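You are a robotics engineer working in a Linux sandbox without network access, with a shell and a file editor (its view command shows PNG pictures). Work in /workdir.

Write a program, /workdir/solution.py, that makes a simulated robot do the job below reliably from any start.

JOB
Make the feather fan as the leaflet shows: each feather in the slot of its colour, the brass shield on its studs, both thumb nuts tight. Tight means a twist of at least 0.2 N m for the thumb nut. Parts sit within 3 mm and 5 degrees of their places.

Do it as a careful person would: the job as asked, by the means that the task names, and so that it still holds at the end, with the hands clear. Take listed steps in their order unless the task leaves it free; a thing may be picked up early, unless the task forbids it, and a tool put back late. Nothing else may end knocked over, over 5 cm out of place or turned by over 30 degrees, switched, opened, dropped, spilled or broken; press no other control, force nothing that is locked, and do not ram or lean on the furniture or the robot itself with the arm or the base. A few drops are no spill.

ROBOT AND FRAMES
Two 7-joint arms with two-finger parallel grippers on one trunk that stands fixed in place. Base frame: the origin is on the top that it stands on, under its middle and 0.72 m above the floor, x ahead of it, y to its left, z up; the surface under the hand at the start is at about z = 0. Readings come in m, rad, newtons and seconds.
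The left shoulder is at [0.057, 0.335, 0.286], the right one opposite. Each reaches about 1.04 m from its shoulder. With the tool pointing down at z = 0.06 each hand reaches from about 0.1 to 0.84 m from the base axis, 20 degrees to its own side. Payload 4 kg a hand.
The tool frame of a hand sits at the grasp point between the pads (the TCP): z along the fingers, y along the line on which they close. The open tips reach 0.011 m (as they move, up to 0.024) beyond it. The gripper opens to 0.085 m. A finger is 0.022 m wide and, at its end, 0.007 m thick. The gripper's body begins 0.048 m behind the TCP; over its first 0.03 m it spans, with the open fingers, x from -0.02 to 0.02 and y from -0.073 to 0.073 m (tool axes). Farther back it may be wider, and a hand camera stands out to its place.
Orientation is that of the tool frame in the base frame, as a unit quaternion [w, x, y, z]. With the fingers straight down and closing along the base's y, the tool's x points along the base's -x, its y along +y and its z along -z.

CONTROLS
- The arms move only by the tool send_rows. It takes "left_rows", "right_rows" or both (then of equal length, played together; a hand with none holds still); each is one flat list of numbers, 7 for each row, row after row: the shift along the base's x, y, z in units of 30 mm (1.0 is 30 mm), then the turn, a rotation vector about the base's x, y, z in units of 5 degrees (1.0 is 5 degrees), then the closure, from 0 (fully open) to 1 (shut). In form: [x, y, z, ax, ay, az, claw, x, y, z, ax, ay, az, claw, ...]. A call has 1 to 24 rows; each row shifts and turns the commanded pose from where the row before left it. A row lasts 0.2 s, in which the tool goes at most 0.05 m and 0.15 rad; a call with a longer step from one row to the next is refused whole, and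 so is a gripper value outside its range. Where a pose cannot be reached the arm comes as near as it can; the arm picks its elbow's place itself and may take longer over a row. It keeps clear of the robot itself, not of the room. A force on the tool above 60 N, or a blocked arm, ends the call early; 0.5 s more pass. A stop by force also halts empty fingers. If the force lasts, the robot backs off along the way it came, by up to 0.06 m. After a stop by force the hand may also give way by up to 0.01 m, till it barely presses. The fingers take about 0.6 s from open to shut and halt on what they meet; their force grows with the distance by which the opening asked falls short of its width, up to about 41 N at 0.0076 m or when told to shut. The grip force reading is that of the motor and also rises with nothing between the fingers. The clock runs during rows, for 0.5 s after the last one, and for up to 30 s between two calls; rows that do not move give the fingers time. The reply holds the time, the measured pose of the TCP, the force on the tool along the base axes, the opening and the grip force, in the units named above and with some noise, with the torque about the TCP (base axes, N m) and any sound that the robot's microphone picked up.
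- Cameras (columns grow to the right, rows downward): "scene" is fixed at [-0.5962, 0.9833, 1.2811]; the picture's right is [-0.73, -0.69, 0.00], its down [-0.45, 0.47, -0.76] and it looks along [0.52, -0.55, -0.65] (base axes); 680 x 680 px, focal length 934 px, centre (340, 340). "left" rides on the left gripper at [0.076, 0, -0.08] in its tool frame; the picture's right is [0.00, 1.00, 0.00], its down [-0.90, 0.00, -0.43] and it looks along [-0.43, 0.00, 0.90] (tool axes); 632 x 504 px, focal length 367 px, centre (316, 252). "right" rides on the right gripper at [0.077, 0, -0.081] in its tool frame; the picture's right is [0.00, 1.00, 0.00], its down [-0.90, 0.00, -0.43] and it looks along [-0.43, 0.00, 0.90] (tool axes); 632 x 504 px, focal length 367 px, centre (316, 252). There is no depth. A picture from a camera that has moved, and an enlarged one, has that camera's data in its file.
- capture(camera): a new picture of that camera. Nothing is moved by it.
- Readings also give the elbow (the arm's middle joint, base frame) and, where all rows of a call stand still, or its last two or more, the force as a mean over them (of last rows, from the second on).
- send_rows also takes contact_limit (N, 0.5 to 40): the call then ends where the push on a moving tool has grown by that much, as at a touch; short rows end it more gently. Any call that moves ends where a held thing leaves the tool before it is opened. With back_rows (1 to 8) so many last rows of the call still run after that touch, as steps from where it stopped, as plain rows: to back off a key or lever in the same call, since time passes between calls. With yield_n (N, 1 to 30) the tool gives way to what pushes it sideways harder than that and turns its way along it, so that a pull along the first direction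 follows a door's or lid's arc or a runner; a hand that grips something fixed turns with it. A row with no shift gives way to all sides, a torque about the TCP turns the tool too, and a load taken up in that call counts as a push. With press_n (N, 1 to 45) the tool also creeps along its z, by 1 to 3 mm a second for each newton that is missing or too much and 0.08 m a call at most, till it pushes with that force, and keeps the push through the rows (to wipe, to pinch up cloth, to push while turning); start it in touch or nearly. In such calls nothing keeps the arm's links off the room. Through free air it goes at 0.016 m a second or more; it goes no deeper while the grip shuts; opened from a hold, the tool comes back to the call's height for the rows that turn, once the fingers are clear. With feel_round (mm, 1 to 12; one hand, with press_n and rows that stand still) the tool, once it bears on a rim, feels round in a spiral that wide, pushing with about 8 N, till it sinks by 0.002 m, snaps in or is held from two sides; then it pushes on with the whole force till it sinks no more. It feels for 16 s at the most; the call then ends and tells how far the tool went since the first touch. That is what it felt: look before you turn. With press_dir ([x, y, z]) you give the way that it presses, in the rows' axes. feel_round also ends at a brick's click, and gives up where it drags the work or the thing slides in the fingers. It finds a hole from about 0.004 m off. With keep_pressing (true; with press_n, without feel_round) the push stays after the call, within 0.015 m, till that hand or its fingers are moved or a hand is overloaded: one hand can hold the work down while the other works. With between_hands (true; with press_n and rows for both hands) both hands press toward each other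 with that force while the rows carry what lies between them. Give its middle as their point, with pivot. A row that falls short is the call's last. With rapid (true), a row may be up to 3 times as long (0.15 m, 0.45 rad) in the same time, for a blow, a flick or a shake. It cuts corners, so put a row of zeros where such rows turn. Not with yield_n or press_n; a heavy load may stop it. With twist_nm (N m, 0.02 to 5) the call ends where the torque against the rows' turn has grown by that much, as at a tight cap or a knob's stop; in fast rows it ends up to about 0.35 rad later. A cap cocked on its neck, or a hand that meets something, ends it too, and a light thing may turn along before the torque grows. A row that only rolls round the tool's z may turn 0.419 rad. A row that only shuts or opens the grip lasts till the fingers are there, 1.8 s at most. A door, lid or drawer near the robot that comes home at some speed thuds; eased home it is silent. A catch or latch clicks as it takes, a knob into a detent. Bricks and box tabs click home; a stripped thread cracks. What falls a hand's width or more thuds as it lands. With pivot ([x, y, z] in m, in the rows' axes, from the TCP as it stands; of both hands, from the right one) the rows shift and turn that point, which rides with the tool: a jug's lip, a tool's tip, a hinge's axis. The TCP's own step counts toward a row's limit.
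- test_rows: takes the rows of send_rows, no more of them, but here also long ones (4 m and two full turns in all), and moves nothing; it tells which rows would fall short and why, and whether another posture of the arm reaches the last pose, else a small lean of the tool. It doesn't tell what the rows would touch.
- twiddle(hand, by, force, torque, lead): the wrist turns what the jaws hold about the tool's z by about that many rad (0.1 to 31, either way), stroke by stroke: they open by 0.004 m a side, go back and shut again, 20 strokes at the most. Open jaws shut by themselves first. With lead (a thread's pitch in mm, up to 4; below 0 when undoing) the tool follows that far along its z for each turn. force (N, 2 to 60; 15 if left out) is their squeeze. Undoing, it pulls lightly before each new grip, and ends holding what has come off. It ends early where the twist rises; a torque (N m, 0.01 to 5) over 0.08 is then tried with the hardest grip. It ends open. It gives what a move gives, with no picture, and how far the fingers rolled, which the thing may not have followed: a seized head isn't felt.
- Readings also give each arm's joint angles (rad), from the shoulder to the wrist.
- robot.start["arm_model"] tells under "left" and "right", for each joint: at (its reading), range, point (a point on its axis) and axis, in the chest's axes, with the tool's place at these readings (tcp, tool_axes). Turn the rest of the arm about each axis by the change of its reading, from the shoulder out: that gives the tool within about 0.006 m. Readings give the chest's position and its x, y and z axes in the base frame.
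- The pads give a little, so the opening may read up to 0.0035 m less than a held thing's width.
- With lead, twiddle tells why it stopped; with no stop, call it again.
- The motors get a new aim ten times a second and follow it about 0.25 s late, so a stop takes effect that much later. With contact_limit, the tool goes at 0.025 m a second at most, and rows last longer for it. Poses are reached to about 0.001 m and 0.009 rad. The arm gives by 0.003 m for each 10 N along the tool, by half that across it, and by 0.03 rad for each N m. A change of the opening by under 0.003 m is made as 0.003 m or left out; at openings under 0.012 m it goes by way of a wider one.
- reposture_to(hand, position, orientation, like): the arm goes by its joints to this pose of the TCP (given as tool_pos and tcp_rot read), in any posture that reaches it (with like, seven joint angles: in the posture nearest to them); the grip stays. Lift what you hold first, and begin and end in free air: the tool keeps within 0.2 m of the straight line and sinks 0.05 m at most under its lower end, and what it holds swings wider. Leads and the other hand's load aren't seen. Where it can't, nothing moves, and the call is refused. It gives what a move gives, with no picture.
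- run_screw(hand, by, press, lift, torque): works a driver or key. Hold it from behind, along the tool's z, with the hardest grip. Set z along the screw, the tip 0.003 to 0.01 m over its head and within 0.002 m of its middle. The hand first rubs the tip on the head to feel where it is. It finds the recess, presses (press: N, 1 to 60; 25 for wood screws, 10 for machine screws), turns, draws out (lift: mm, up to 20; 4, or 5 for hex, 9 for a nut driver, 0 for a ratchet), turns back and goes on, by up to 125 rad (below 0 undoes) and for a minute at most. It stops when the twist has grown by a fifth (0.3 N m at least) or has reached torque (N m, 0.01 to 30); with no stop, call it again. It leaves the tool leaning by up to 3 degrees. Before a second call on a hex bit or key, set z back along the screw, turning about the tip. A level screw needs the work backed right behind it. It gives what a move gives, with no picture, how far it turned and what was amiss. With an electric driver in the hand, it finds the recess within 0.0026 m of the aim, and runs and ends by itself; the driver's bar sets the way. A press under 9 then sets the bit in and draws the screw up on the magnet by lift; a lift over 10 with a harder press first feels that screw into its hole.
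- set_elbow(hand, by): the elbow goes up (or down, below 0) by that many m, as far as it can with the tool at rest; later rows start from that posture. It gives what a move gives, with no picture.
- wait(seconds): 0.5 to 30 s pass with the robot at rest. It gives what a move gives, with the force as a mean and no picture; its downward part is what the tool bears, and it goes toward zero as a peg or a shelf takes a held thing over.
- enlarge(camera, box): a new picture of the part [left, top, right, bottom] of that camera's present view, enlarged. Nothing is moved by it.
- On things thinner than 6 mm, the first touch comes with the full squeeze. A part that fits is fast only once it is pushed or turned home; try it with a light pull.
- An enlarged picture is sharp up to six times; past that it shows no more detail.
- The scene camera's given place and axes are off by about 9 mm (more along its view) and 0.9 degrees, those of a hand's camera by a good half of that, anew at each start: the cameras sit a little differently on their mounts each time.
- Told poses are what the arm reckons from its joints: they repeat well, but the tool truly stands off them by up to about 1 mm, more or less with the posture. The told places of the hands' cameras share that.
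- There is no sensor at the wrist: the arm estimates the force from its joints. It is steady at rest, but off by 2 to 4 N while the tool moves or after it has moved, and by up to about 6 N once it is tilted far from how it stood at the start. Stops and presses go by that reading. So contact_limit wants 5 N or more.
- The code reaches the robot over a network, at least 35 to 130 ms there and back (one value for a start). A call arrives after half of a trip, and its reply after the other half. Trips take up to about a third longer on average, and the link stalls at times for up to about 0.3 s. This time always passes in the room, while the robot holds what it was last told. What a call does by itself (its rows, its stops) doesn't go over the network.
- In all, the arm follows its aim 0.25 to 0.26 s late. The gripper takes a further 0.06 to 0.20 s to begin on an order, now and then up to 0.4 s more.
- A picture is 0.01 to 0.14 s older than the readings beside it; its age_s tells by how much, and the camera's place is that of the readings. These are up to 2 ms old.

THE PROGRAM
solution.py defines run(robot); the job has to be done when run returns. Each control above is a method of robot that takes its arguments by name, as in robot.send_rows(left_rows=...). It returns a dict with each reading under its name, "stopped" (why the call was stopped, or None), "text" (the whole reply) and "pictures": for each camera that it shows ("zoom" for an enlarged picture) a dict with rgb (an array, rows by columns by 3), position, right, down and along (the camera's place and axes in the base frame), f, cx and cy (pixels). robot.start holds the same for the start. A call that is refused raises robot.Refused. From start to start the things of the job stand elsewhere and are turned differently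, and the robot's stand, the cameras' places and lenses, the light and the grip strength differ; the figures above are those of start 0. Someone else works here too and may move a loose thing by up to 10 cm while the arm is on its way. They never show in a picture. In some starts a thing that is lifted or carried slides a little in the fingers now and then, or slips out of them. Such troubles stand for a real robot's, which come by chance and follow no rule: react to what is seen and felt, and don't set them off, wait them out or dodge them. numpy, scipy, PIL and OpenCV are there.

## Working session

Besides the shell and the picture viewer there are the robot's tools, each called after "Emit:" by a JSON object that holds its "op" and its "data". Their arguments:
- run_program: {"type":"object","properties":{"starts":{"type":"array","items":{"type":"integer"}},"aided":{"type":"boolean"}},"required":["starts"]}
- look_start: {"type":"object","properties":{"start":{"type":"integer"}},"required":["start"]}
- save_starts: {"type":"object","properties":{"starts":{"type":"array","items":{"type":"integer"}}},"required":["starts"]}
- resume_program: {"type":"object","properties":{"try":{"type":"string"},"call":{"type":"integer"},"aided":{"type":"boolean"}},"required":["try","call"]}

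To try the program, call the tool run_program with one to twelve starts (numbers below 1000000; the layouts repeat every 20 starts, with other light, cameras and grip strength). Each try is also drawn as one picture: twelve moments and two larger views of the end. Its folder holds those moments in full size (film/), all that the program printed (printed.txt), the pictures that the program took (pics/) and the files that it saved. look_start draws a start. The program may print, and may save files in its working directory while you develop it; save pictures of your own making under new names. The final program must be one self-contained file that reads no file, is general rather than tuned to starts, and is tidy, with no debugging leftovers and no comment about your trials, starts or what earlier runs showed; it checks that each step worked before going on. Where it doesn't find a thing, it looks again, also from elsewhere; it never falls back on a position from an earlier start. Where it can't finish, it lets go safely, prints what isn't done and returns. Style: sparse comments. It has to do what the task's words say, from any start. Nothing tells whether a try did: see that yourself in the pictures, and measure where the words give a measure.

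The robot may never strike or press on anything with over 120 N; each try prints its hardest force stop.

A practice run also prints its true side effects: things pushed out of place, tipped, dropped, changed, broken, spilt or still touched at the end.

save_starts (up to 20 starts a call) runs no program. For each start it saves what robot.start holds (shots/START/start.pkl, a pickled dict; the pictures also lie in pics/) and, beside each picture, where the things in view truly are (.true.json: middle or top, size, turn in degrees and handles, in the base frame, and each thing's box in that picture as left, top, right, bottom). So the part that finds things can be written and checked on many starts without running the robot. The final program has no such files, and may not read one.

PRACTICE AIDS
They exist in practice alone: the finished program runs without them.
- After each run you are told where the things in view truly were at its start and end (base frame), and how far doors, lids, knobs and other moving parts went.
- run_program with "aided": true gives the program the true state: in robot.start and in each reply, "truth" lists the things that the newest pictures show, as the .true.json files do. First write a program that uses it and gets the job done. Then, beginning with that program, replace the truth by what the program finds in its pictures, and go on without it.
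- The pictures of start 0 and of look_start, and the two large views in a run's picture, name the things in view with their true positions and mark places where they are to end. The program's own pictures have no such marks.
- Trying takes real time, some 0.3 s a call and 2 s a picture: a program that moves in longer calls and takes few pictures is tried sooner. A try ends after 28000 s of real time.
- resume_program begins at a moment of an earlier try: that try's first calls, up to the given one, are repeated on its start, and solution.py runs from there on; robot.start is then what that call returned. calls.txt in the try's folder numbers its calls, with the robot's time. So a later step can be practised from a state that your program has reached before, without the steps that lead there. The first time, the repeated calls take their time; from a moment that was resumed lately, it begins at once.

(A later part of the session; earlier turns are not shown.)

```bash
cd /workdir/dev; cat j1.py
```

```text
# ---- the job

WORKPLACE = np.array([[.1, -.55], [.55, .55]])
OVERVIEWS = [(np.array([.33, y, 0]), .15) for y in (-.27, .27)]
PARKING = {hand: shift(.34, .52 * SIDE[hand], .34) @ pointing(-90 * SIDE[hand], 25) for hand in HANDS}
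TRIAL_OFFSETS = .001 * np.array([(0, 0), (1.8, 0), (-1.8, 0), (3.6, 0), (-3.6, 0), (0, 2), (0, -2)])


class Job:
    def __init__(self, robot):
        self.rig = Rig(robot)
        self.cameras = Cameras(self.rig)
        self.rows = [[Socket(on_arch(x, angle), colour, angle) for angle, colour in row.items()] for x, row in ROWS]
        self.slots, self.holes = sum(self.rows, []), []
        self.foot, self.surveyed = np.eye(4), False
        self.loose, self.fitted = {SHIELD.name: [], NUT.name: []}, []
        self.hand = self.bound_for = self.started = self.last_place = None
        self.pushes, self.parked = [], {}
        for hand in HANDS:
            q, grade, _ = self.rig.postures(hand, [PARKING[hand]], self.fixed())
            elbow = self.rig.arms[hand].forward(q)[1][:, 3, 2]
            self.parked[hand] = q[np.argmax(3 * grade + 2 * elbow - .1 * np.abs(q[:, [0, 2]]).sum(1))]

    # -- room to move

    def far(self):
        return max(s.pose[0, 3] for s in self.holes + self.slots) + .15 if self.surveyed else WORKPLACE[1, 0]

    def fixed(self):
        """All but the feathers. A ramp stands for whatever lies beyond the parts, a slab for what is not yet seen."""
        far = self.far()
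        ramp = [rod((far + .17 * t, -.6, .265 * t), (far + .17 * t, .6, .265 * t), .025, 36) for t in np.linspace(0, 1, 10)]
        if not self.surveyed:
            return np.vstack([MAST, slab((.2, far), WORKPLACE[:, 1], .19, .04)] + ramp)
        pairs = combinations_with_replacement([hole.pose for hole in self.holes], 2)
        parts = [(self.foot, FOOT_SHAPE)] + [((a + b) / 2, RACK_SHAPE) for a, b in pairs if norm(a - b) < .073]
        parts += [(T, part.shape) for part in (SHIELD, NUT) for T in self.loose[part.name]]
        parts += [(self.foot @ T, part.shape) for part, T in self.fitted]
        return np.vstack([MAST] + ramp + [placed(T, shape) for T, shape in parts])

    def standing(self):
        return [s for s in self.holes + self.slots if s.holds]

    def world(self):
        return np.vstack([self.fixed()] + [placed(s.feather_pose(), FEATHERS[s.holds].shape) for s in self.standing()])

    def grade(self, hand, path, opening, world, floor=BOARD):
        """1 if the hand can follow the path with room to spare, 0 if not at all."""
        bodies = {h: self.rig.body(h, self.parked[h]) for h in HANDS}
        near = np.vstack([world] + [body[:6] for body in bodies.values()])
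        room = (hand_gap(path, opening, near, floor).min() + .002) / .004
        if room <= 0:
            return 0
        return min(room, self.rig.postures(hand, path, np.vstack([world, bodies[OTHER[hand]]]))[1].max(initial=0))

    def park(self, hand):
        rig = self.rig
        if norm(rig.pose(hand) - PARKING[hand]) > .05 and not rig.take_up(hand, [self.parked[hand]], self.world()):
            rig.travel(hand, [PARKING[hand]], self.world())

    def go(self, hand, path, opening=None, then=None):
        self.park(OTHER[hand])
        self.hand = hand
        if opening is not None:
            self.rig.open(hand, opening)
        self.rig.travel(hand, path, self.world(), then)

    # -- looking

    def look(self, hand, at, size):
        picture = self.cameras.take(hand, at, size)
        for socket in self.standing():
            picture.hide([COLLAR[socket.holds], VANE[socket.holds]], socket.feather_pose())
        return picture

    def views(self, hand, places, size, look=None):
        """Pictures from those of the places that can be reached, from farther off where feathers are in the way."""
        for target, heading, tilt, distance in places:
            poses = np.array([viewpoint(target, heading, tilt, distance + more) for more in np.arange(0, .15, .015)])
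            clear = np.min([hand_gap(poses, opening, self.world(), BOARD) for opening in (0, .085)], 0) > .02
            try:
                self.go(hand, [poses[np.argmax(clear) if clear.any() else -1]])
            except NoWay:
                continue
            self.rig.open(hand, .085)
            yield (look or self.look)(hand, target, size)

    def look_over(self, centre, reach):
        """Pictures of the table round a point, from above and aslant."""
        places = [(centre + side * reach * Y, 0, -22, .36) for side in (-1, 1)]
        places += [(centre, heading, 0, .38) for heading in (0, -60, 60, -120, 120)]
        return list(islice(self.views(HANDS[int(centre[1] < 0)], places, 1), 3))

    def searches(self):
        """Pictures from ever other places, beginning where the last part was handled."""
        first = [] if self.last_place is None else [(np.r_[np.clip(self.last_place[:2], *WORKPLACE), 0], .08)]
        for centre, reach in first + OVERVIEWS:
            pictures = self.look_over(centre, reach)
            if pictures:
                yield pictures, np.minimum(around(centre, .2 + reach), (self.far(), np.inf))

    def sight_foot(self, picture, area):
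        """Where the foot stands, going by its dots and by the feathers in it."""
        seated = [(inv(self.foot) @ slot.feather_pose(), slot.holds) for slot in self.slots if slot.holds]
        probes = FOOT_PROBES + [(apply(T, COLLAR_AXIS), colour, .05) for T, colour in seated]
        pose, score = best_of(fit[::-1] for fit in find_foot([picture], probes, area))
        if score < .4:
            return None, 0
        for T, colour in seated:
            picture.hide([COLLAR[colour], VANE[colour]], pose @ T)
        return align([picture], DOTS, pose, (1.5, 1.5, 4, 1, 1, 1), pose @ shift(*DOT_CENTRES.mean(0)))

    def move_foot(self, pose):
        for slot in self.slots:
            slot.pose = pose @ inv(self.foot) @ slot.pose
        self.foot = pose

    def follow_foot(self):
        centre = self.foot[:3, 3]
        places = [(centre, *view, .36) for view in ((0, -22), (0, 0), (-45, 0), (45, 0))]
        for picture in self.views(HANDS[int(centre[1] > 0)], places, .45, self.cameras.take):
            pose, seen = self.sight_foot(picture, around(centre, .2))
            if seen > .35:
                if norm(apply(pose, DOT_CENTRES) - apply(self.foot, DOT_CENTRES), axis=1).max() > .004:
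                    change = level(pose, 0) @ inv(self.foot)
                    self.move_foot(level(pose, 0))
                    self.follow_board(change)
                return

    def follow_board(self, change):
        """Sees whether the board, with its racks and loose parts, has moved along with the foot."""
        pictures = [picture for overview in OVERVIEWS for picture in self.look_over(*overview)]
        probes = [(np.vstack([apply(hole.pose, points) for hole in self.holes]), *rest) for points, *rest in RACK_PROBES]
        change = search(pictures, probes, np.array([np.eye(4), change]), (1, 1, 0, 0, 0, .2), 1)[0][1]
        for hole in self.holes:
            hole.pose = change @ hole.pose
        self.loose = {name: [change @ T for T in poses] for name, poses in self.loose.items()}

    def survey(self):
        self.holes, self.loose = [], {SHIELD.name: [], NUT.name: []}
        pictures = [picture for centre, reach in OVERVIEWS for picture in self.look_over(centre, reach)]
        foot, seen = best_of(self.sight_foot(picture, WORKPLACE) for picture in pictures)
        if seen < .3:
            raise Mishap('the foot is not in sight')
        self.move_foot(level(foot, 0))
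        for hand in HANDS:
            top, sightings = apply(self.foot, DOT_CENTRES.mean(0)), []
            places = [(top, *view, .27) for view in ((0, -22), (0, 12), (-50, 0), (50, 0), (-90, 0), (90, 0))]
            for picture in self.views(hand, places, .22):
                pose, seen = self.sight_foot(picture, around(top, .08))
                if seen > .3:
                    sightings.append((picture, picture.project(apply(pose, DOT_CENTRES))))
                if len(sightings) == 4:
                    break
            self.move_foot(self.cameras.calibrate(hand, sightings, self.foot))
        for picture in pictures:
            picture.pose = picture.told @ self.cameras.mount[picture.hand]
        for colour, n in Counter(slot.colour for slot in self.slots).items():
            found = [T for score, T in find_standing(pictures, WORKPLACE, colour)[:n] if score > .65]
            self.holes += [Socket(T, holds=colour) for T in found]
            for picture, T in product(pictures, found):
                picture.hide([VANE[colour]], T)
        if len(self.holes) < len(self.slots) / 2:
            raise Mishap('the racks are not in sight')
        places = np.array([hole.pose[:3, 3] for hole in self.holes])
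        steps = places[np.argsort(norm(places[:, None] - places, axis=2))[:, 1]] - places
        across = np.median(steps * np.sign(steps @ self.foot[:3, 1])[:, None], 0)
        for hole in self.holes:
            hole.pose = hole.pose @ turn(Z, np.degrees(np.arctan2(-across[0], across[1])))
        for part in (SHIELD, NUT):
            self.seek(part, pictures, WORKPLACE)
        self.surveyed = True

    def refit(self, picture, look, spread):
        """Corrects where the hand's load sits between the fingers."""
        load, tool = self.rig.load[picture.hand], self.rig.pose(picture.hand)
        load.pose = inv(tool) @ align([picture], look, tool @ load.pose, spread, tool @ PADS)[0]

    def held(self, hand):
        return self.rig.pose(hand) @ self.rig.load[hand].pose

    # -- feathers

    def missing(self):
        return list((Counter(s.colour for s in self.slots) - Counter(s.holds for s in self.standing())).elements())

    def fill(self, row):
        """A fallen feather that cannot be got at waits until the others have left the racks."""
        for _ in range(5):
            if not any(self.recover(colour) for colour in set(self.missing())):
                break
        planner, open_row = Planner(self.rig, self.fixed(), self.parked), list(row)
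        for colour in self.missing():
            spare = planner.spare(self.holes, open_row, colour)
            open_row = [slot for slot in open_row if slot is not spare]
        for source, target, hand, grasp in planner.plan(self.holes, open_row, self.slots):
            self.transfer(source, target, hand, feather_grasp(*grasp))
        if not all(slot.holds for slot in row):
            raise Mishap(f'a {self.missing()[0]} feather lies out of reach')

    def transfer(self, source, target, hand, grasp):
        colour, (off, over, home, back) = source.holds, feather_path(source.pose, grasp)
        self.go(hand, [off, back, home, over], GRASP_OPENING, feather_path(target.pose, grasp))
        source.holds, self.bound_for = None, target
        if source.colour:
            pose = self.sight_seated(hand, colour, source.feather_pose())
        else:
            pose = self.sight_racked(hand, colour, source.pose)
            source.pose = level(pose, RACK)
        self.draw(hand, colour, pose, grasp)
        self.deliver(hand, colour, target, grasp)

    def sight_racked(self, hand, colour, pose):
        picture = self.look(hand, apply(pose, .015 * Z), .09)
        pose, seen = align([picture], [COLLAR[colour]], pose, (3, 3, .5, 0, 0, 0))
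        if seen < .1 or seen + share([picture], apply(pose, COLLAR_AXIS), colour) / 2 < .3:
            raise Mishap(f'the {colour} feather is not in its rack')
        return pose

    def sight_seated(self, hand, colour, pose):
        picture, look = self.look(hand, apply(pose, .015 * Z), .09), 2 * [COLLAR[colour]] + [VANE[colour]]
        pose, seen = align([picture], look, pose, (.6, .6, 4, 3, 1.5, 0), pose @ shift(z=-.005))
        if seen < .17:
            raise Mishap(f'the {colour} feather does not stand where it was put')
        return pose

    def draw(self, hand, colour, pose, grasp):
        rig, (off, _, home, back) = self.rig, feather_path(pose, grasp)
        rig.open(hand, GRASP_OPENING)
        rig.glide(hand, back, home, step=.01)
        rig.seize(hand, FEATHERS[colour], pose, grasp)
        try:
            rig.glide(hand, pose @ shift(z=.035) @ grasp, step=.008)
        except Mishap:
            rig.load[hand] = None
            rig.glide(hand, home, step=.003, contact_limit=6)
            raise
        rig.glide(hand, off, step=.012)

    def deliver(self, hand, colour, socket, grasp):
        rig = self.rig
        self.go(hand, feather_path(socket.pose, grasp))
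        for _ in range(3):
            try:
                seat = self.insert(hand, colour, socket)
            except Mishap:
                # A feather that has slid down into the socket, or sticks in it, is left there.
                sunk = rig.opening(hand) < .009 and (inv(socket.pose) @ self.held(hand))[2, 3] < TANG + .008
                if sunk or not rig.move(hand, .05 * socket.pose[:3, 2], contact_limit=10):
                    rig.load[hand] = None
                raise
            rest = Socket(seat, angle=socket.angle).feather_pose()
            self.release(hand, rest, feather_path(seat, grasp)[0])
            pose = self.sight_seated(hand, colour, rest)
            if (inv(seat) @ pose)[2, 3] < (.001 if socket.colour else .002):
                socket.holds = colour
                return
            self.draw(hand, colour, pose, grasp)
        raise Mishap(f'the {colour} feather does not stay down')

    def release(self, hand, rest, off):
        """Opens as far as the neighbours allow. The feather sags to its rest; a pad that it leant on would drag it up."""
        tool, world = self.rig.pose(hand), self.world()
        sag = np.clip(apply(rest - self.held(hand), .019 * Z) @ tool[:3, 1], -.002, .002)
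        way_out = lambda aside: [tool @ shift(y=aside), tool @ shift(y=aside, z=-.028)]

        def room(opening, aside):
            own = opening / 2 - .006 - max(abs(aside - .4 * sag), abs(aside - 1.2 * sag))
            return min(own, hand_gap(way_out(aside), opening, world, BOARD).min() + .002)

        opening, aside = max(product(np.linspace(RELEASE_OPENING, GRASP_OPENING, 4), np.linspace(-.002, .002, 9)),
                             key=lambda way: room(*way))
        self.rig.open(hand, opening)
        self.rig.glide(hand, *way_out(aside), off, step=.008)

    def insert(self, hand, colour, socket):
        rig, load, seat = self.rig, self.rig.load[hand], socket.pose
        height = lambda: (inv(seat) @ self.held(hand))[2, 3]
        gripped, first_miss = self.sight_tang(hand, colour, load.pose), 0
        x, y, _ = seat[:3, :3].T @ rig.pose(hand)[:3, 2]
        ahead = unit(np.array([x, y, 0]))
        for far, aside in TRIAL_OFFSETS:
            offset = far * np.sign(first_miss) * ahead + aside * np.cross(Z, ahead)
            tool = lambda u: seat @ shift(*offset + u * Z) @ inv(load.pose)
            rig.glide(hand, tool(TANG + .006), step=.012)
< truncated lines 288-462 >
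...((x - radius)[np.abs(y) < .011 + radius].min() - .009, 0, -.001)
                # A push toward the tang is the steadier one: the vane trails behind.
                merit = gain - .1 * length - .3 * abs(aside) - .004 * pose[:3, 2] @ unit(move) + .004 * rig.random.random()
                merit -= .03 * sum(way @ unit(move) > .7 for way in futile)
                ways.append((merit, start, move + .003 * unit(move)))
        leans = [np.eye(4)] + [turn(axis, angle) for axis in (X, Y) for angle in (-22, 22)]
        for (_, start, move), lean, side, hand in product(sorted(ways, key=lambda way: -way[0]), leans, (-90, 90), HANDS):
            low = start @ lean @ pointing(side, 0) @ shift(z=-fingertip(0))
            path = [shift(z=.07) @ low, low, shift(*move / 2) @ low, shift(*move) @ low]
            if self.grade(hand, path, 0, world, floor) > .5:
                self.pushes.append((pose[:3, 3], unit(move)))
                self.go(hand, path, 0)
                rig.glide(hand, shift(z=.01) @ low, step=.008, contact_limit=8)
                rig.reach_for(hand, shift(z=-.008) @ low)
                rig.move(hand, .001 * Z)
                rig.move(hand, move, step=.004, contact_limit=9)
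                rig.move(hand, .06 * Z)
                self.last_place = path[-1][:3, 3]
                return True
        return False

    # -- shield and nuts

    def seek(self, part, pictures, area):
        for pose in part.find(pictures, area):
            known = [(other, T) for other in (SHIELD, NUT) for T in self.loose[other.name]]
            known += [(other, self.foot @ T) for other, T in self.fitted if other is part]
            gaps = [ball_gap(pose[None, None, :3, 3], 0, placed(T, other.shape))[0] for other, T in known]
            if min(gaps, default=1) > .008 and sum(other is part for other, _ in known) < part.number:
                self.loose[part.name].append(pose)

    def fetch(self, part, grasps, placing):
        """Picks up a loose part with the first hand and grasp that also suit the path placing(grasp)."""
        rig, known = self.rig, self.loose[part.name]
        for pictures, area in () if known else self.searches():
            self.seek(part, pictures, area)
            if known:
                break
        if not known:
            raise Mishap(f'a {part.name} is not to be found')
        pose, world = known[0], self.world()
        inward = .06 * (self.foot[:2, 3] - pose[:2, 3]) / max(norm(self.foot[:2, 3] - pose[:2, 3]), .2)
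        descent = lambda T: [shift(*inward, .09) @ T, shift(z=.03) @ T, T, shift(*inward, .045) @ T]
        floor, opening = min(BOARD, (pose @ inv(part.rest))[2, 3] + .002), part.width + .012
        best = 0, 0, None, None
        for grasp, hand in product(grasps, HANDS):
            if best[0] < 1 and (grade := self.grade(hand, descent(pose @ grasp), opening, world, floor)):
                both = min(grade, self.grade(hand, placing(grasp), opening, world))
                best = max(best, (round(both, 1), grade, hand, grasp), key=lambda way: way[:2])
        both, grade, hand, grasp = best
        if not grade:
            known.pop(0)
            raise Mishap(f'the {part.name} lies out of reach')
        self.go(hand, descent(pose @ grasp), .06, placing(grasp))
        known.pop(0)
        for leg, spread in ((1, (3, 3, 1, .5, .5, 2)), (2, (1.5, 1.5, .7, .5, .5, 1))):
            picture = self.look(hand, pose[:3, 3], .08 + 2 * np.abs(part.shape[:, 1]).max())
            pose, seen = align([picture], part.look, pose, spread)
            if seen < .3:
                raise Mishap(f'the {part.name} is not where it was')
            rig.open(hand, (.06, opening)[leg - 1])
            rig.glide(hand, descent(pose @ grasp)[leg], step=.005, contact_limit=10)
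        rig.seize(hand, part, pose, grasp)
        rig.glide(hand, *descent(pose @ grasp)[1::2], step=.01)
        if not both:
            raise Mishap(f'the {part.name} has to be laid down and taken anew')
        return hand, grasp

    def sight_seat(self, picture):
        picture.hide(SHIELD_LOOK, self.held(picture.hand))
        foot, seen = align([picture], STUD_LOOK, self.foot, (1.2, 1.2, .3, 0, 0, .3))
        return (foot if seen > .2 else self.foot) @ SHIELD_SEAT

    def sight_stud(self, picture, axis):
        """A stud is faint against the shield, so the marble's edge is fitted along with it."""
        picture.hide(NUT_LOOK, self.held(picture.hand))
        look = [Solid(apply(inv(axis) @ self.foot, MARBLE_LOOK.points), 'white')] + 3 * [STUD_IN_SHIELD]
        pose, seen = best_of(align([picture], look, axis @ shift(*start), (2, 2, .3, 0, 0, .3))
                             for start in (0 * Z, *ring(.003, n=4)))
        return pose if seen > .3 else axis

    def feel_round(self, hand):
        self.rig.send(hand, [np.zeros(6)] * 2, press_n=8, feel_round=4, press_dir=[0, 0, -1])

    def fit_shield(self):
        rig, seat = self.rig, self.foot @ SHIELD_SEAT
        placing = lambda grasp: [shift(z=z) @ seat @ grasp for z in (.06, .02, 0)]
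        hand, grasp = self.fetch(SHIELD, [shield_grasp(*way) for way in BRASS_GRASPS], placing)
        aside = (inv(seat) @ self.held(hand))[1, 3]
        for y in (.2, .1):
            via = seat @ shift(-.006, y * np.sign(aside), .027) @ grasp
            if abs(aside) > y + .03 and self.grade(hand, [via], SHIELD.width, self.world()) > .5:
                self.go(hand, [via], then=placing(grasp))
        self.go(hand, placing(grasp))
        load = rig.load[hand]
        for x, y in TRIAL_OFFSETS[[0, 0, 1, 2, 5, 6]] / 2:
            tool = lambda z: seat @ shift(x, y, z) @ inv(load.pose)
            picture = self.look(hand, self.held(hand)[:3, 3], 1)
            for spread in ((2, .7, 2, 2, 5, 5), (1, .5, 1, 1, 2, 1)):
                self.refit(picture, SHIELD_LOOK, spread)
            seat = self.sight_seat(picture)
            rig.glide(hand, tool(.022), step=.01)
            self.refit(self.look(hand, self.held(hand)[:3, 3], 1), SHIELD_LOOK, (1, .5, 1, 1, 2, 1))
            rig.glide(hand, tool(.02))
            if not rig.glide(hand, tool(.011), step=.001, contact_limit=6):
                self.feel_round(hand)
            if self.held(hand)[2, 3] < STUD_TOP - .003:
                rig.move(hand, (MARBLE - .002 - self.held(hand)[2, 3]) * Z, step=.002, contact_limit=7)
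            if self.held(hand)[2, 3] < MARBLE + .004:
                break
            rig.move(hand, (MARBLE + .06 - self.held(hand)[2, 3]) * Z)
        else:
            raise Mishap('the shield does not go onto its studs')
        rig.open(hand, .034)
        rig.move(hand, .05 * Z)
        pose, seen = align([self.look(hand, seat[:3, 3], 1)], SHIELD_LOOK, seat, (1, 1, 2.5, 1.5, 1.5, .7))
        if seen < .25 or np.abs(apply(pose, SHIELD_SHAPE[:, :3]) - apply(seat, SHIELD_SHAPE[:, :3])).mean(0).max() > .0045:
            raise Mishap('the shield does not lie flat on the foot')
        self.fitted.append((SHIELD, inv(self.foot) @ seat))

    def stroke(self, axis):
        """Tool poses: standing off a stud, then the start, the middle and the end of one turning stroke."""
        poses = [level(axis, NUT_SEAT + .001) @ nut_grasp(heading, 8, .0075) for heading in (40, 0, -40)]
        return [shift(-.01, 0, .045) @ poses[0]] + poses

    def sight_nut(self, hand, axis):
        """How far the nut on this stud still stands above the shield."""
        picture = self.look(hand, level(axis, NUT_SEAT)[:3, 3], .07)
        fits = [align([picture], NUT_LOOK, level(axis, NUT_SEAT + gap), (.5, .5, 2, 0, 0, 0)) for gap in (0, .003, .006)]
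        pose, seen = best_of(fits)
        if seen < .2:
            raise Mishap('the thumb nut is not on its stud')
        return pose[2, 3] - NUT_SEAT

    def start_nut(self, n):
        rig, axis = self.rig, self.foot @ shift(*STUDS[n])
        hand, _ = self.fetch(NUT, [nut_grasp(*way) for way in BRASS_GRASPS], lambda grasp: self.stroke(axis))
        load = rig.load[hand]
        self.go(hand, self.stroke(axis))
        for x, y in TRIAL_OFFSETS[[0, 0, 1, 2, 5, 6]]:
            picture = self.look(hand, self.held(hand)[:3, 3] - .015 * Z, .1)
            self.refit(picture, NUT_LOOK, (2, .5, 2, .5, 4, 0))
            axis = self.sight_stud(picture, self.foot @ shift(*STUDS[n]))
            above = frame(self.held(hand)[:3, :3], axis[:3, 3] + (x, y, 0))
            rig.glide(hand, level(above, STUD_TOP + NUT_HEIGHT + .003) @ inv(load.pose), step=.01)
            if not rig.glide(hand, level(above, STUD_TOP + NUT_HEIGHT - .006) @ inv(load.pose), step=.001, contact_limit=6):
                self.feel_round(hand)
            *aside, height = (self.held(hand) - axis)[:3, 3]
            if norm(aside) < .005 and MARBLE + height < STUD_TOP + NUT_HEIGHT - .004:
                break
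            rig.glide(hand, self.stroke(axis)[0], step=.008)
        else:
            raise Mishap('the thumb nut does not go onto its stud')
        axis = frame(self.foot[:3, :3], self.held(hand)[:3, 3])
        rig.open(hand, .034)
        rig.glide(hand, shift(z=.015) @ rig.pose(hand), self.stroke(axis)[0], step=.01)
        gap = self.sight_nut(hand, axis)
        if not .0025 < gap < .0105:
            self.loose[NUT.name].insert(0, level(axis, NUT_SEAT + gap))
            raise Mishap('the thumb nut does not sit on the thread')
        self.fitted.append((NUT, inv(self.foot) @ level(axis, NUT_SEAT + .006)))
        self.started = hand, gap

    def tighten(self):
        """Turns the nut that was put on last until it has come down and stops the twist, stroke after stroke."""
        rig, (hand, first), axis = self.rig, self.started, self.foot @ self.fitted[-1][1]
        off, *stroke = path = self.stroke(axis)
        strokes = stops = 0
        for _ in range(8):
            self.go(hand, path, .034)
            down = self.sight_nut(hand, axis) < max(.003, first - .003)
            if stops > 2 and (down or strokes > 22) or down and strokes > 39:
                return
            rig.glide(hand, shift(z=.015) @ stroke[0], stroke[0], step=.01)
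            for _ in range(8):
                strokes += 1
                stopped = not rig.glide(hand, *stroke[1:], opening=0, twist_nm=.45)
                rig.glide(hand, stroke[0], opening=.034)
                stops += stopped
                if stopped and stops > 2:
                    break
            rig.glide(hand, shift(z=.015) @ stroke[0], off, step=.01)
        raise Mishap('the thumb nut does not come down tight')

    # -- when a step goes wrong

    def let_go(self):
        """Sets down what the working hand holds, and draws the hand back."""
        rig, hand = self.rig, self.hand
        if hand is None:
            return
        load = rig.load[hand]
        if load and load.part.colour and abs(load.width - load.part.width) < .0013 and not load.shelved:
            self.shelve(hand, load)
        if rig.load[hand] and load.width > .001:
            self.set_down(hand, load)
        self.last_place = rig.pose(hand)[:3, 3]
        if not rig.asked[hand]:
            rig.open(hand, max(rig.opening(hand) + .006, RELEASE_OPENING))
        if self.last_place[2] < .2:
            back = rig.pose(hand) @ shift(z=-.03)
            rig.glide(hand, back, shift(z=.03) @ back, step=.006, contact_limit=10)
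        self.hand = None

    def shelve(self, hand, load):
        load.shelved, grasp, world = True, inv(load.pose), self.world()
        for hole in sorted(self.holes, key=lambda hole: norm((hole.pose - self.held(hand))[:3, 3])):
            if not hole.holds and self.grade(hand, feather_path(hole.pose, grasp), RELEASE_OPENING, world) > .1:
                return self.deliver(hand, load.part.colour, hole, grasp)

    def set_down(self, hand, load):
        """Lays the load on a free spot of the board, where it can be taken up well."""
        rig, part, world = self.rig, load.part, self.world()
        if abs(load.width - part.width) > .002 and load.shape is part.shape:
            load.shape = part.shape + [0, 0, 0, .012]
            if part.colour:
                # A feather that slides off its collar is caught by the quill, its vane flat between the pads.
                load.pose = inv(shift(z=.025) @ feather_grasp(90, np.degrees(np.arccos(-load.pose[2, 2]))))
            if not rig.move(hand, .06 * Z, contact_limit=10):
                return
        rest = laid_down(inv(load.pose)) if part.colour else part.rest
        tool = rest @ inv(load.pose)
        tool[2, 3] += max(0, .002 - hand_gap(tool, load.width + .006, world[:0], 0)[0])
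        places = np.array([shift(*self.foot[:2, 3] + (x, y), BOARD) @ turn(Z, yaw) for x, y, yaw in
                           product(np.arange(-.06, .1, .02), np.arange(-.36, .37, .02), range(0, 360, 30))])
        lying = apply(rest, part.shape[::5, :3]) @ places[:, :3, :3].transpose(0, 2, 1) + places[:, None, :3, 3]
        room = ball_gap(lying * [1, 1, 0] + .02 * Z, 0, world) + .006 * rig.random.random(len(places))
        handy = lambda place: any(all(self.grade(h, approach(place @ T), part.width + .006, world) > .6
                                      for T in part.retakes) for h in HANDS)
        for choosy in (True, False):
            for place in places[np.argsort(-room)[:min(400, (room > .02).sum())]]:
                path = [shift(z=.08) @ place @ tool, place @ tool]
                if self.grade(hand, path, load.width + .006, world) > .6 and (not choosy or handy(place)):
                    self.go(hand, path)
                    rig.glide(hand, path[1], step=.004, contact_limit=6)
                    return
        raise Mishap(f'there is no room to set the {part.name} down')

    def persist(self, step, *arguments):
        for attempt in range(14):
            try:
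                if attempt:
                    self.let_go()
                    if self.surveyed:
                        self.follow_foot()
                step(*arguments)
                return True
            except (Mishap, self.rig.robot.Refused) as mishap:
                print(mishap)
                self.rig.setbacks += [self.rig.aim] * bool(self.rig.aim)
        return False

    def withdraw(self):
        self.let_go()
        for hand in HANDS:
            self.park(hand)


def run(robot):
    job = Job(robot)
    steps = [('finding the parts', job.survey),
             ('the long feathers', job.fill, job.rows[0]),
             ('the short feathers', job.fill, job.rows[1]),
             ('the shield', job.fit_shield),
             ('putting on the first thumb nut', job.start_nut, 0),
             ('tightening the first thumb nut', job.tighten),
             ('putting on the second thumb nut', job.start_nut, 1),
             ('tightening the second thumb nut', job.tighten)]
    while steps and job.persist(*steps[0][1:]):
        steps.pop(0)
    job.persist(job.withdraw)
    print('Not done: ' + ', '.join(step[0] for step in steps) if steps else 'The fan is finished.')
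```

```bash
cd /workdir/dev; sed -n 283,465p j1.py
```

```text
        ahead = unit(np.array([x, y, 0]))
        for far, aside in TRIAL_OFFSETS:
            offset = far * np.sign(first_miss) * ahead + aside * np.cross(Z, ahead)
            tool = lambda u: seat @ shift(*offset + u * Z) @ inv(load.pose)
            rig.glide(hand, tool(TANG + .006), step=.012)
            self.sight_tang(hand, colour, gripped)
            if socket.colour and hand_gap(feather_path(seat, inv(load.pose))[1:], .012, self.world(), BOARD).min() < -.0035:
                raise Mishap(f'the {colour} feather has turned too far in the fingers')
            seat = self.sight_socket(hand, colour, socket)
            rig.glide(hand, tool(TANG + .003))
            entered = rig.glide(hand, tool(TANG - .007), step=.0012, contact_limit=10)
            if entered:
                rig.glide(hand, tool(-.003), step=.003, contact_limit=9)
                if height() > .002:
                    self.rock(hand, seat)
                    rig.move(hand, -(height() + .003) * seat[:3, 2], step=.003, contact_limit=15)
                if height() < .003:
                    return seat
            # A tip that touches early lies farther along the camera's line of sight than it seemed.
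            first_miss = first_miss or TANG - .001 - height()
            rig.move(hand, (TANG + .005 - height()) * seat[:3, 2])
            if entered:
                gripped = self.sight_tang(hand, colour, gripped, (-.001, -.006))
        raise Mishap(f'the {colour} feather does not go in')

    def rock(self, hand, seat):
        """Frees a jammed tang by leaning to and fro about the slot's mouth under a light push."""
        tool, mouth = self.rig.pose(hand), shift(*seat[:3, 3])
        leans = [mouth @ turn(tool[:3, 1], angle) @ inv(mouth) @ tool for angle in (3.5, -3.5, 2, 0)]
        self.rig.glide(hand, *leans, step=.0007, press_n=9, press_dir=(-seat[:3, 2]).tolist())

    def sight_tang(self, hand, colour, gripped, slides=(.002, .007)):
        """Finds how the feather sits between the fingers; it may have slid and turned since it sat as gripped."""
        tool, look = self.rig.pose(hand), TANG_FACES + 2 * [COLLAR[colour]]
        picture = self.cameras.take(hand, apply(self.held(hand), -.003 * Z), .075, masks=2)
        fit = lambda pose, spread=(1.2, 1, 1.2, 1.5, 2.5, 1.5): align([picture], look, pose, spread, tool @ PADS)
        slips = [fit(tool @ PADS @ turn(Y, lean) @ inv(PADS) @ gripped @ shift(z=-slide), (2, 1, 2, 2, 4, 2))
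                 for lean, slide in product((-7, 0, 7, 14), slides)]
        (steady, seen), (slipped, better) = fit(tool @ gripped), fit(best_of(slips)[0])
        self.rig.load[hand].pose = inv(tool) @ (slipped if better > seen + .13 else steady)
        return self.rig.load[hand].pose

    def sight_socket(self, hand, colour, socket):
        picture = self.look(hand, socket.pose[:3, 3], .11)
        picture.hide(FEATHERS[colour].look, self.held(hand))
        if socket.colour:
            starts = self.foot, align([picture], DOTS, self.foot, (3, 3, 1, 0, 0, 0))[0]
            foot, seen = best_of(align([picture], ARCH_MARKS, T, (1, 1, .6, 0, 0, 0)) for T in starts)
            seat = foot @ inv(self.foot) @ socket.pose
        else:
            seat, seen = align([picture], HOLE_MARKS, find_hole([picture], socket.pose), (.6, .6, .5, 0, 0, 0))
        if seen < .15:
            raise Mishap('the slot is not where it was')
        return seat

    def recover(self, colour):
        """Finds a feather that is in none of the known places and brings it nearer to its slot, if it can."""
        tried = []
        for pictures, area in self.searches():
            fit = lambda T: align(pictures, FEATHERS[colour].look, T, (3, 3, 3, 3, 3, 12), T @ shift(z=.03))
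            empty = [s for s in self.holes + self.slots if not s.holds]
            for score, T in find_standing(pictures, area, colour) if len(self.holes) < len(self.slots) else ():
                if score > .6 and all(norm(T[:3, 3] - hole.pose[:3, 3]) > .03 for hole in self.holes):
                    empty.append(Socket(frame(self.holes[0].pose[:3, :3], T[:3, 3])))
            leads = [fit(T) for score, T in find_in_sockets(pictures, empty, colour) if score > .4]
            for hidden, within in (([], area), (FOOT_BULK, np.minimum(area, (self.far() - .1, np.inf)))):
                found = find_feather([picture.hide(hidden, self.foot) for picture in pictures], within, colour)
                fits = [fit(T) for score, T in found if score > .5 and T[0, 3] < self.far() - .02]
                leads += sorted(fits, key=lambda fit: -fit[1])[:2]
            for pose, seen in sorted(leads, key=lambda fit: -fit[1]):
                middle = apply(pose, .05 * Z)
                if seen > .15 and all(norm(middle - other) > .03 for other in tried):
                    tried.append(middle)
                    if (pose := self.examine(colour, pose, empty)) is not None:
                        return self.adopt(colour, pose, empty) or self.redraw(colour, pose) or self.pick_up(colour, pose)
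        raise Mishap(f'a {colour} feather is not to be found')

    def close_views(self, point, size):
        places = [(point, *view, .32) for view in ((0, -22), (-60, 5), (60, 5), (0, 10), (-120, 0), (120, 0))]
        return list(islice(self.views(HANDS[int(point[1] < 0)], places, size), 3))

    def examine(self, colour, pose, sockets):
        """The feather's pose from close by, or None if what was seen is no such feather."""
        middle = apply(pose, .05 * Z)
        pictures = self.close_views(middle, .3)
        if len(pictures) < 2:
            return None
        found = find_feather(pictures, around(middle, .1), colour)[:4] + find_in_sockets(pictures, sockets, colour)
        starts = [T @ turn(Z, roll) for T in [pose] + [T for _, T in found] for roll in range(0, 180, 30)]
        pose, seen = pin_down(pictures, feather_probes(colour), FEATHERS[colour].look, starts, (3, 3, 3, 3, 3, 6))
        # Marble and paper can pass for a white feather.
        sure = seen + rate(pictures, feather_probes(colour), [pose])[0] / 4 > (.6 if colour == 'white' else .43)
        return pose @ turn(Z, 180 * (pose[0, 0] < 0)) if sure else None

    def adopt(self, colour, pose, sockets):
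        """Takes note of a feather that stands well in a socket where it may be."""
        for socket in sockets:
            off = inv(socket.feather_pose()) @ pose
            if socket.colour in (None, colour) and off.diagonal().min() > .97 and norm(off[:3, 3]) < .006:
                if off[2, 3] < (.0007 if socket.colour else .003):
                    socket.holds = colour
                    self.holes += [socket] * (socket not in self.holes + self.slots)
                    return True
        return False

    def open_sockets(self, colour):
        sockets = self.holes + [s for s in [self.bound_for] if s and s.colour == colour]
        return [socket for socket in sockets if not socket.holds]

    def redraw(self, colour, pose):
        """Takes a feather that stands askew like one that stands in a socket."""
        if pose[2, 2] < .5:
            return False
        stray = Socket(pose, colour, holds=colour)
        planner, filled = Planner(self.rig, self.fixed(), self.parked), {s: s.holds for s in self.standing() + [stray]}
        ways = [(*planner.best_grasp(stray, target, filled), target) for target in self.open_sockets(colour)]
        _, way, target = min(ways, key=lambda way: way[0] - bool(way[2].colour), default=(0, None, None))
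        if way:
            self.slots.append(stray)
            try:
                self.transfer(stray, target, way[0], feather_grasp(*way[1]))
            finally:
                self.slots.pop()
        return bool(way)

    def pinches(self, pose, sockets, world, floor):
        """Ways to take a lying feather, with their merits; only one held by the middle of its collar can go in a socket."""
        for along, width, tilts in PINCHES:
            ways = []
            for tilt, heading, hand in product(tilts, range(0, 360, 15), HANDS):
                grasp = shift(z=along) @ low_grasp(heading, tilt)
                grade = (pose @ grasp)[2, 2] < -.3 and self.grade(hand, approach(pose @ grasp), width + .006, world, floor)
                if grade > .1:
                    ways.append((.3 * grade, hand, grasp, width, None, np.eye(4)))
                    for socket, flip in product(sockets if tilt <= 45 and not along else (), (np.eye(4), turn(Z, 180))):
                        both = min(grade, self.grade(hand, feather_path(socket.pose, flip @ grasp), RELEASE_OPENING, world))
                        if both > .1:
                            ways.append((both + .3 * grade - .2 * bool(socket.colour), hand, grasp, width, socket, flip))
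                        if both == grade:
                            break
            yield from ways
            if any(way[0] > .18 for way in ways):
                return

    def pick_up(self, colour, pose):
        """Takes a lying feather to an empty socket or, if no grasp serves for both, to a better place to lie."""
        rig, world = self.rig, self.world()
        floor = BOARD if apply(pose, .015 * Z)[2] > BOARD + .002 else 0
        ways = list(self.pinches(pose, self.open_sockets(colour) if abs(pose[2, 1]) < .4 else [], world, floor))
        if not ways:
            return self.push(pose, world, floor)
        _, hand, grasp, width, socket, flip = max(ways, key=lambda way: way[0] + .05 * rig.random.random())
        self.go(hand, approach(pose @ grasp), GRASP_OPENING)
        picture = self.look(hand, apply(pose, .02 * Z), .12)
        pose, _ = align([picture], FEATHERS[colour].look, pose, (1.5, 1.5, 1.5, 1, 1, 2), pose @ shift(z=.03))
        off, near, home = approach(pose @ grasp)
        rig.glide(hand, near, step=.01, opening=width + .0075)
        if not rig.reach_for(hand, home):
            rig.move(hand, .001 * Z)
        rig.seize(hand, FEATHERS[colour]._replace(width=width), pose @ inv(flip), flip @ grasp)
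        rig.move(hand, .07 * Z)
        if socket:
            self.deliver(hand, colour, socket, flip @ grasp)
        else:
            rig.load[hand].shelved = True
            self.let_go()
        return True

    def push(self, pose, world, floor):
        """Slides a feather's collar into the open with the shut fingertips, if they can come down behind it."""
        rig, stem, ways = self.rig, placed(pose, STEM), []
        room = lambda part, move: ball_gap([part[:, :3] + move + .01 * Z], part[:, 3], world)[0]
        futile = [way for place, way in self.pushes if norm(place - pose[:3, 3]) < .006]
        for heading, length, aside in product(range(0, 360, 15), (.02, .035, .05, .07), (-.007, 0, .007)):
            plough = shift(*apply(pose, .015 * Z)) @ turn(Z, heading) @ shift(y=aside)
            move = length * plough[:3, 0]
            gain = min(.022, room(stem[:4], move)) - room(stem[:4], 0)
            if gain > .003 and min(room(stem, t * move) for t in (.25, .5, .75, 1)) > min(0, room(stem, 0)) - .002:
                x, y, _, radius = placed(inv(plough), stem).T
                start = plough @ shift((x - radius)[np.abs(y) < .011 + radius].min() - .009, 0, -.001)
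                # A push toward the tang is the steadier one: the vane trails behind.
                merit = gain - .1 * length - .3 * abs(aside) - .004 * pose[:3, 2] @ unit(move) + .004 * rig.random.random()
                merit -= .03 * sum(way @ unit(move) > .7 for way in futile)
```

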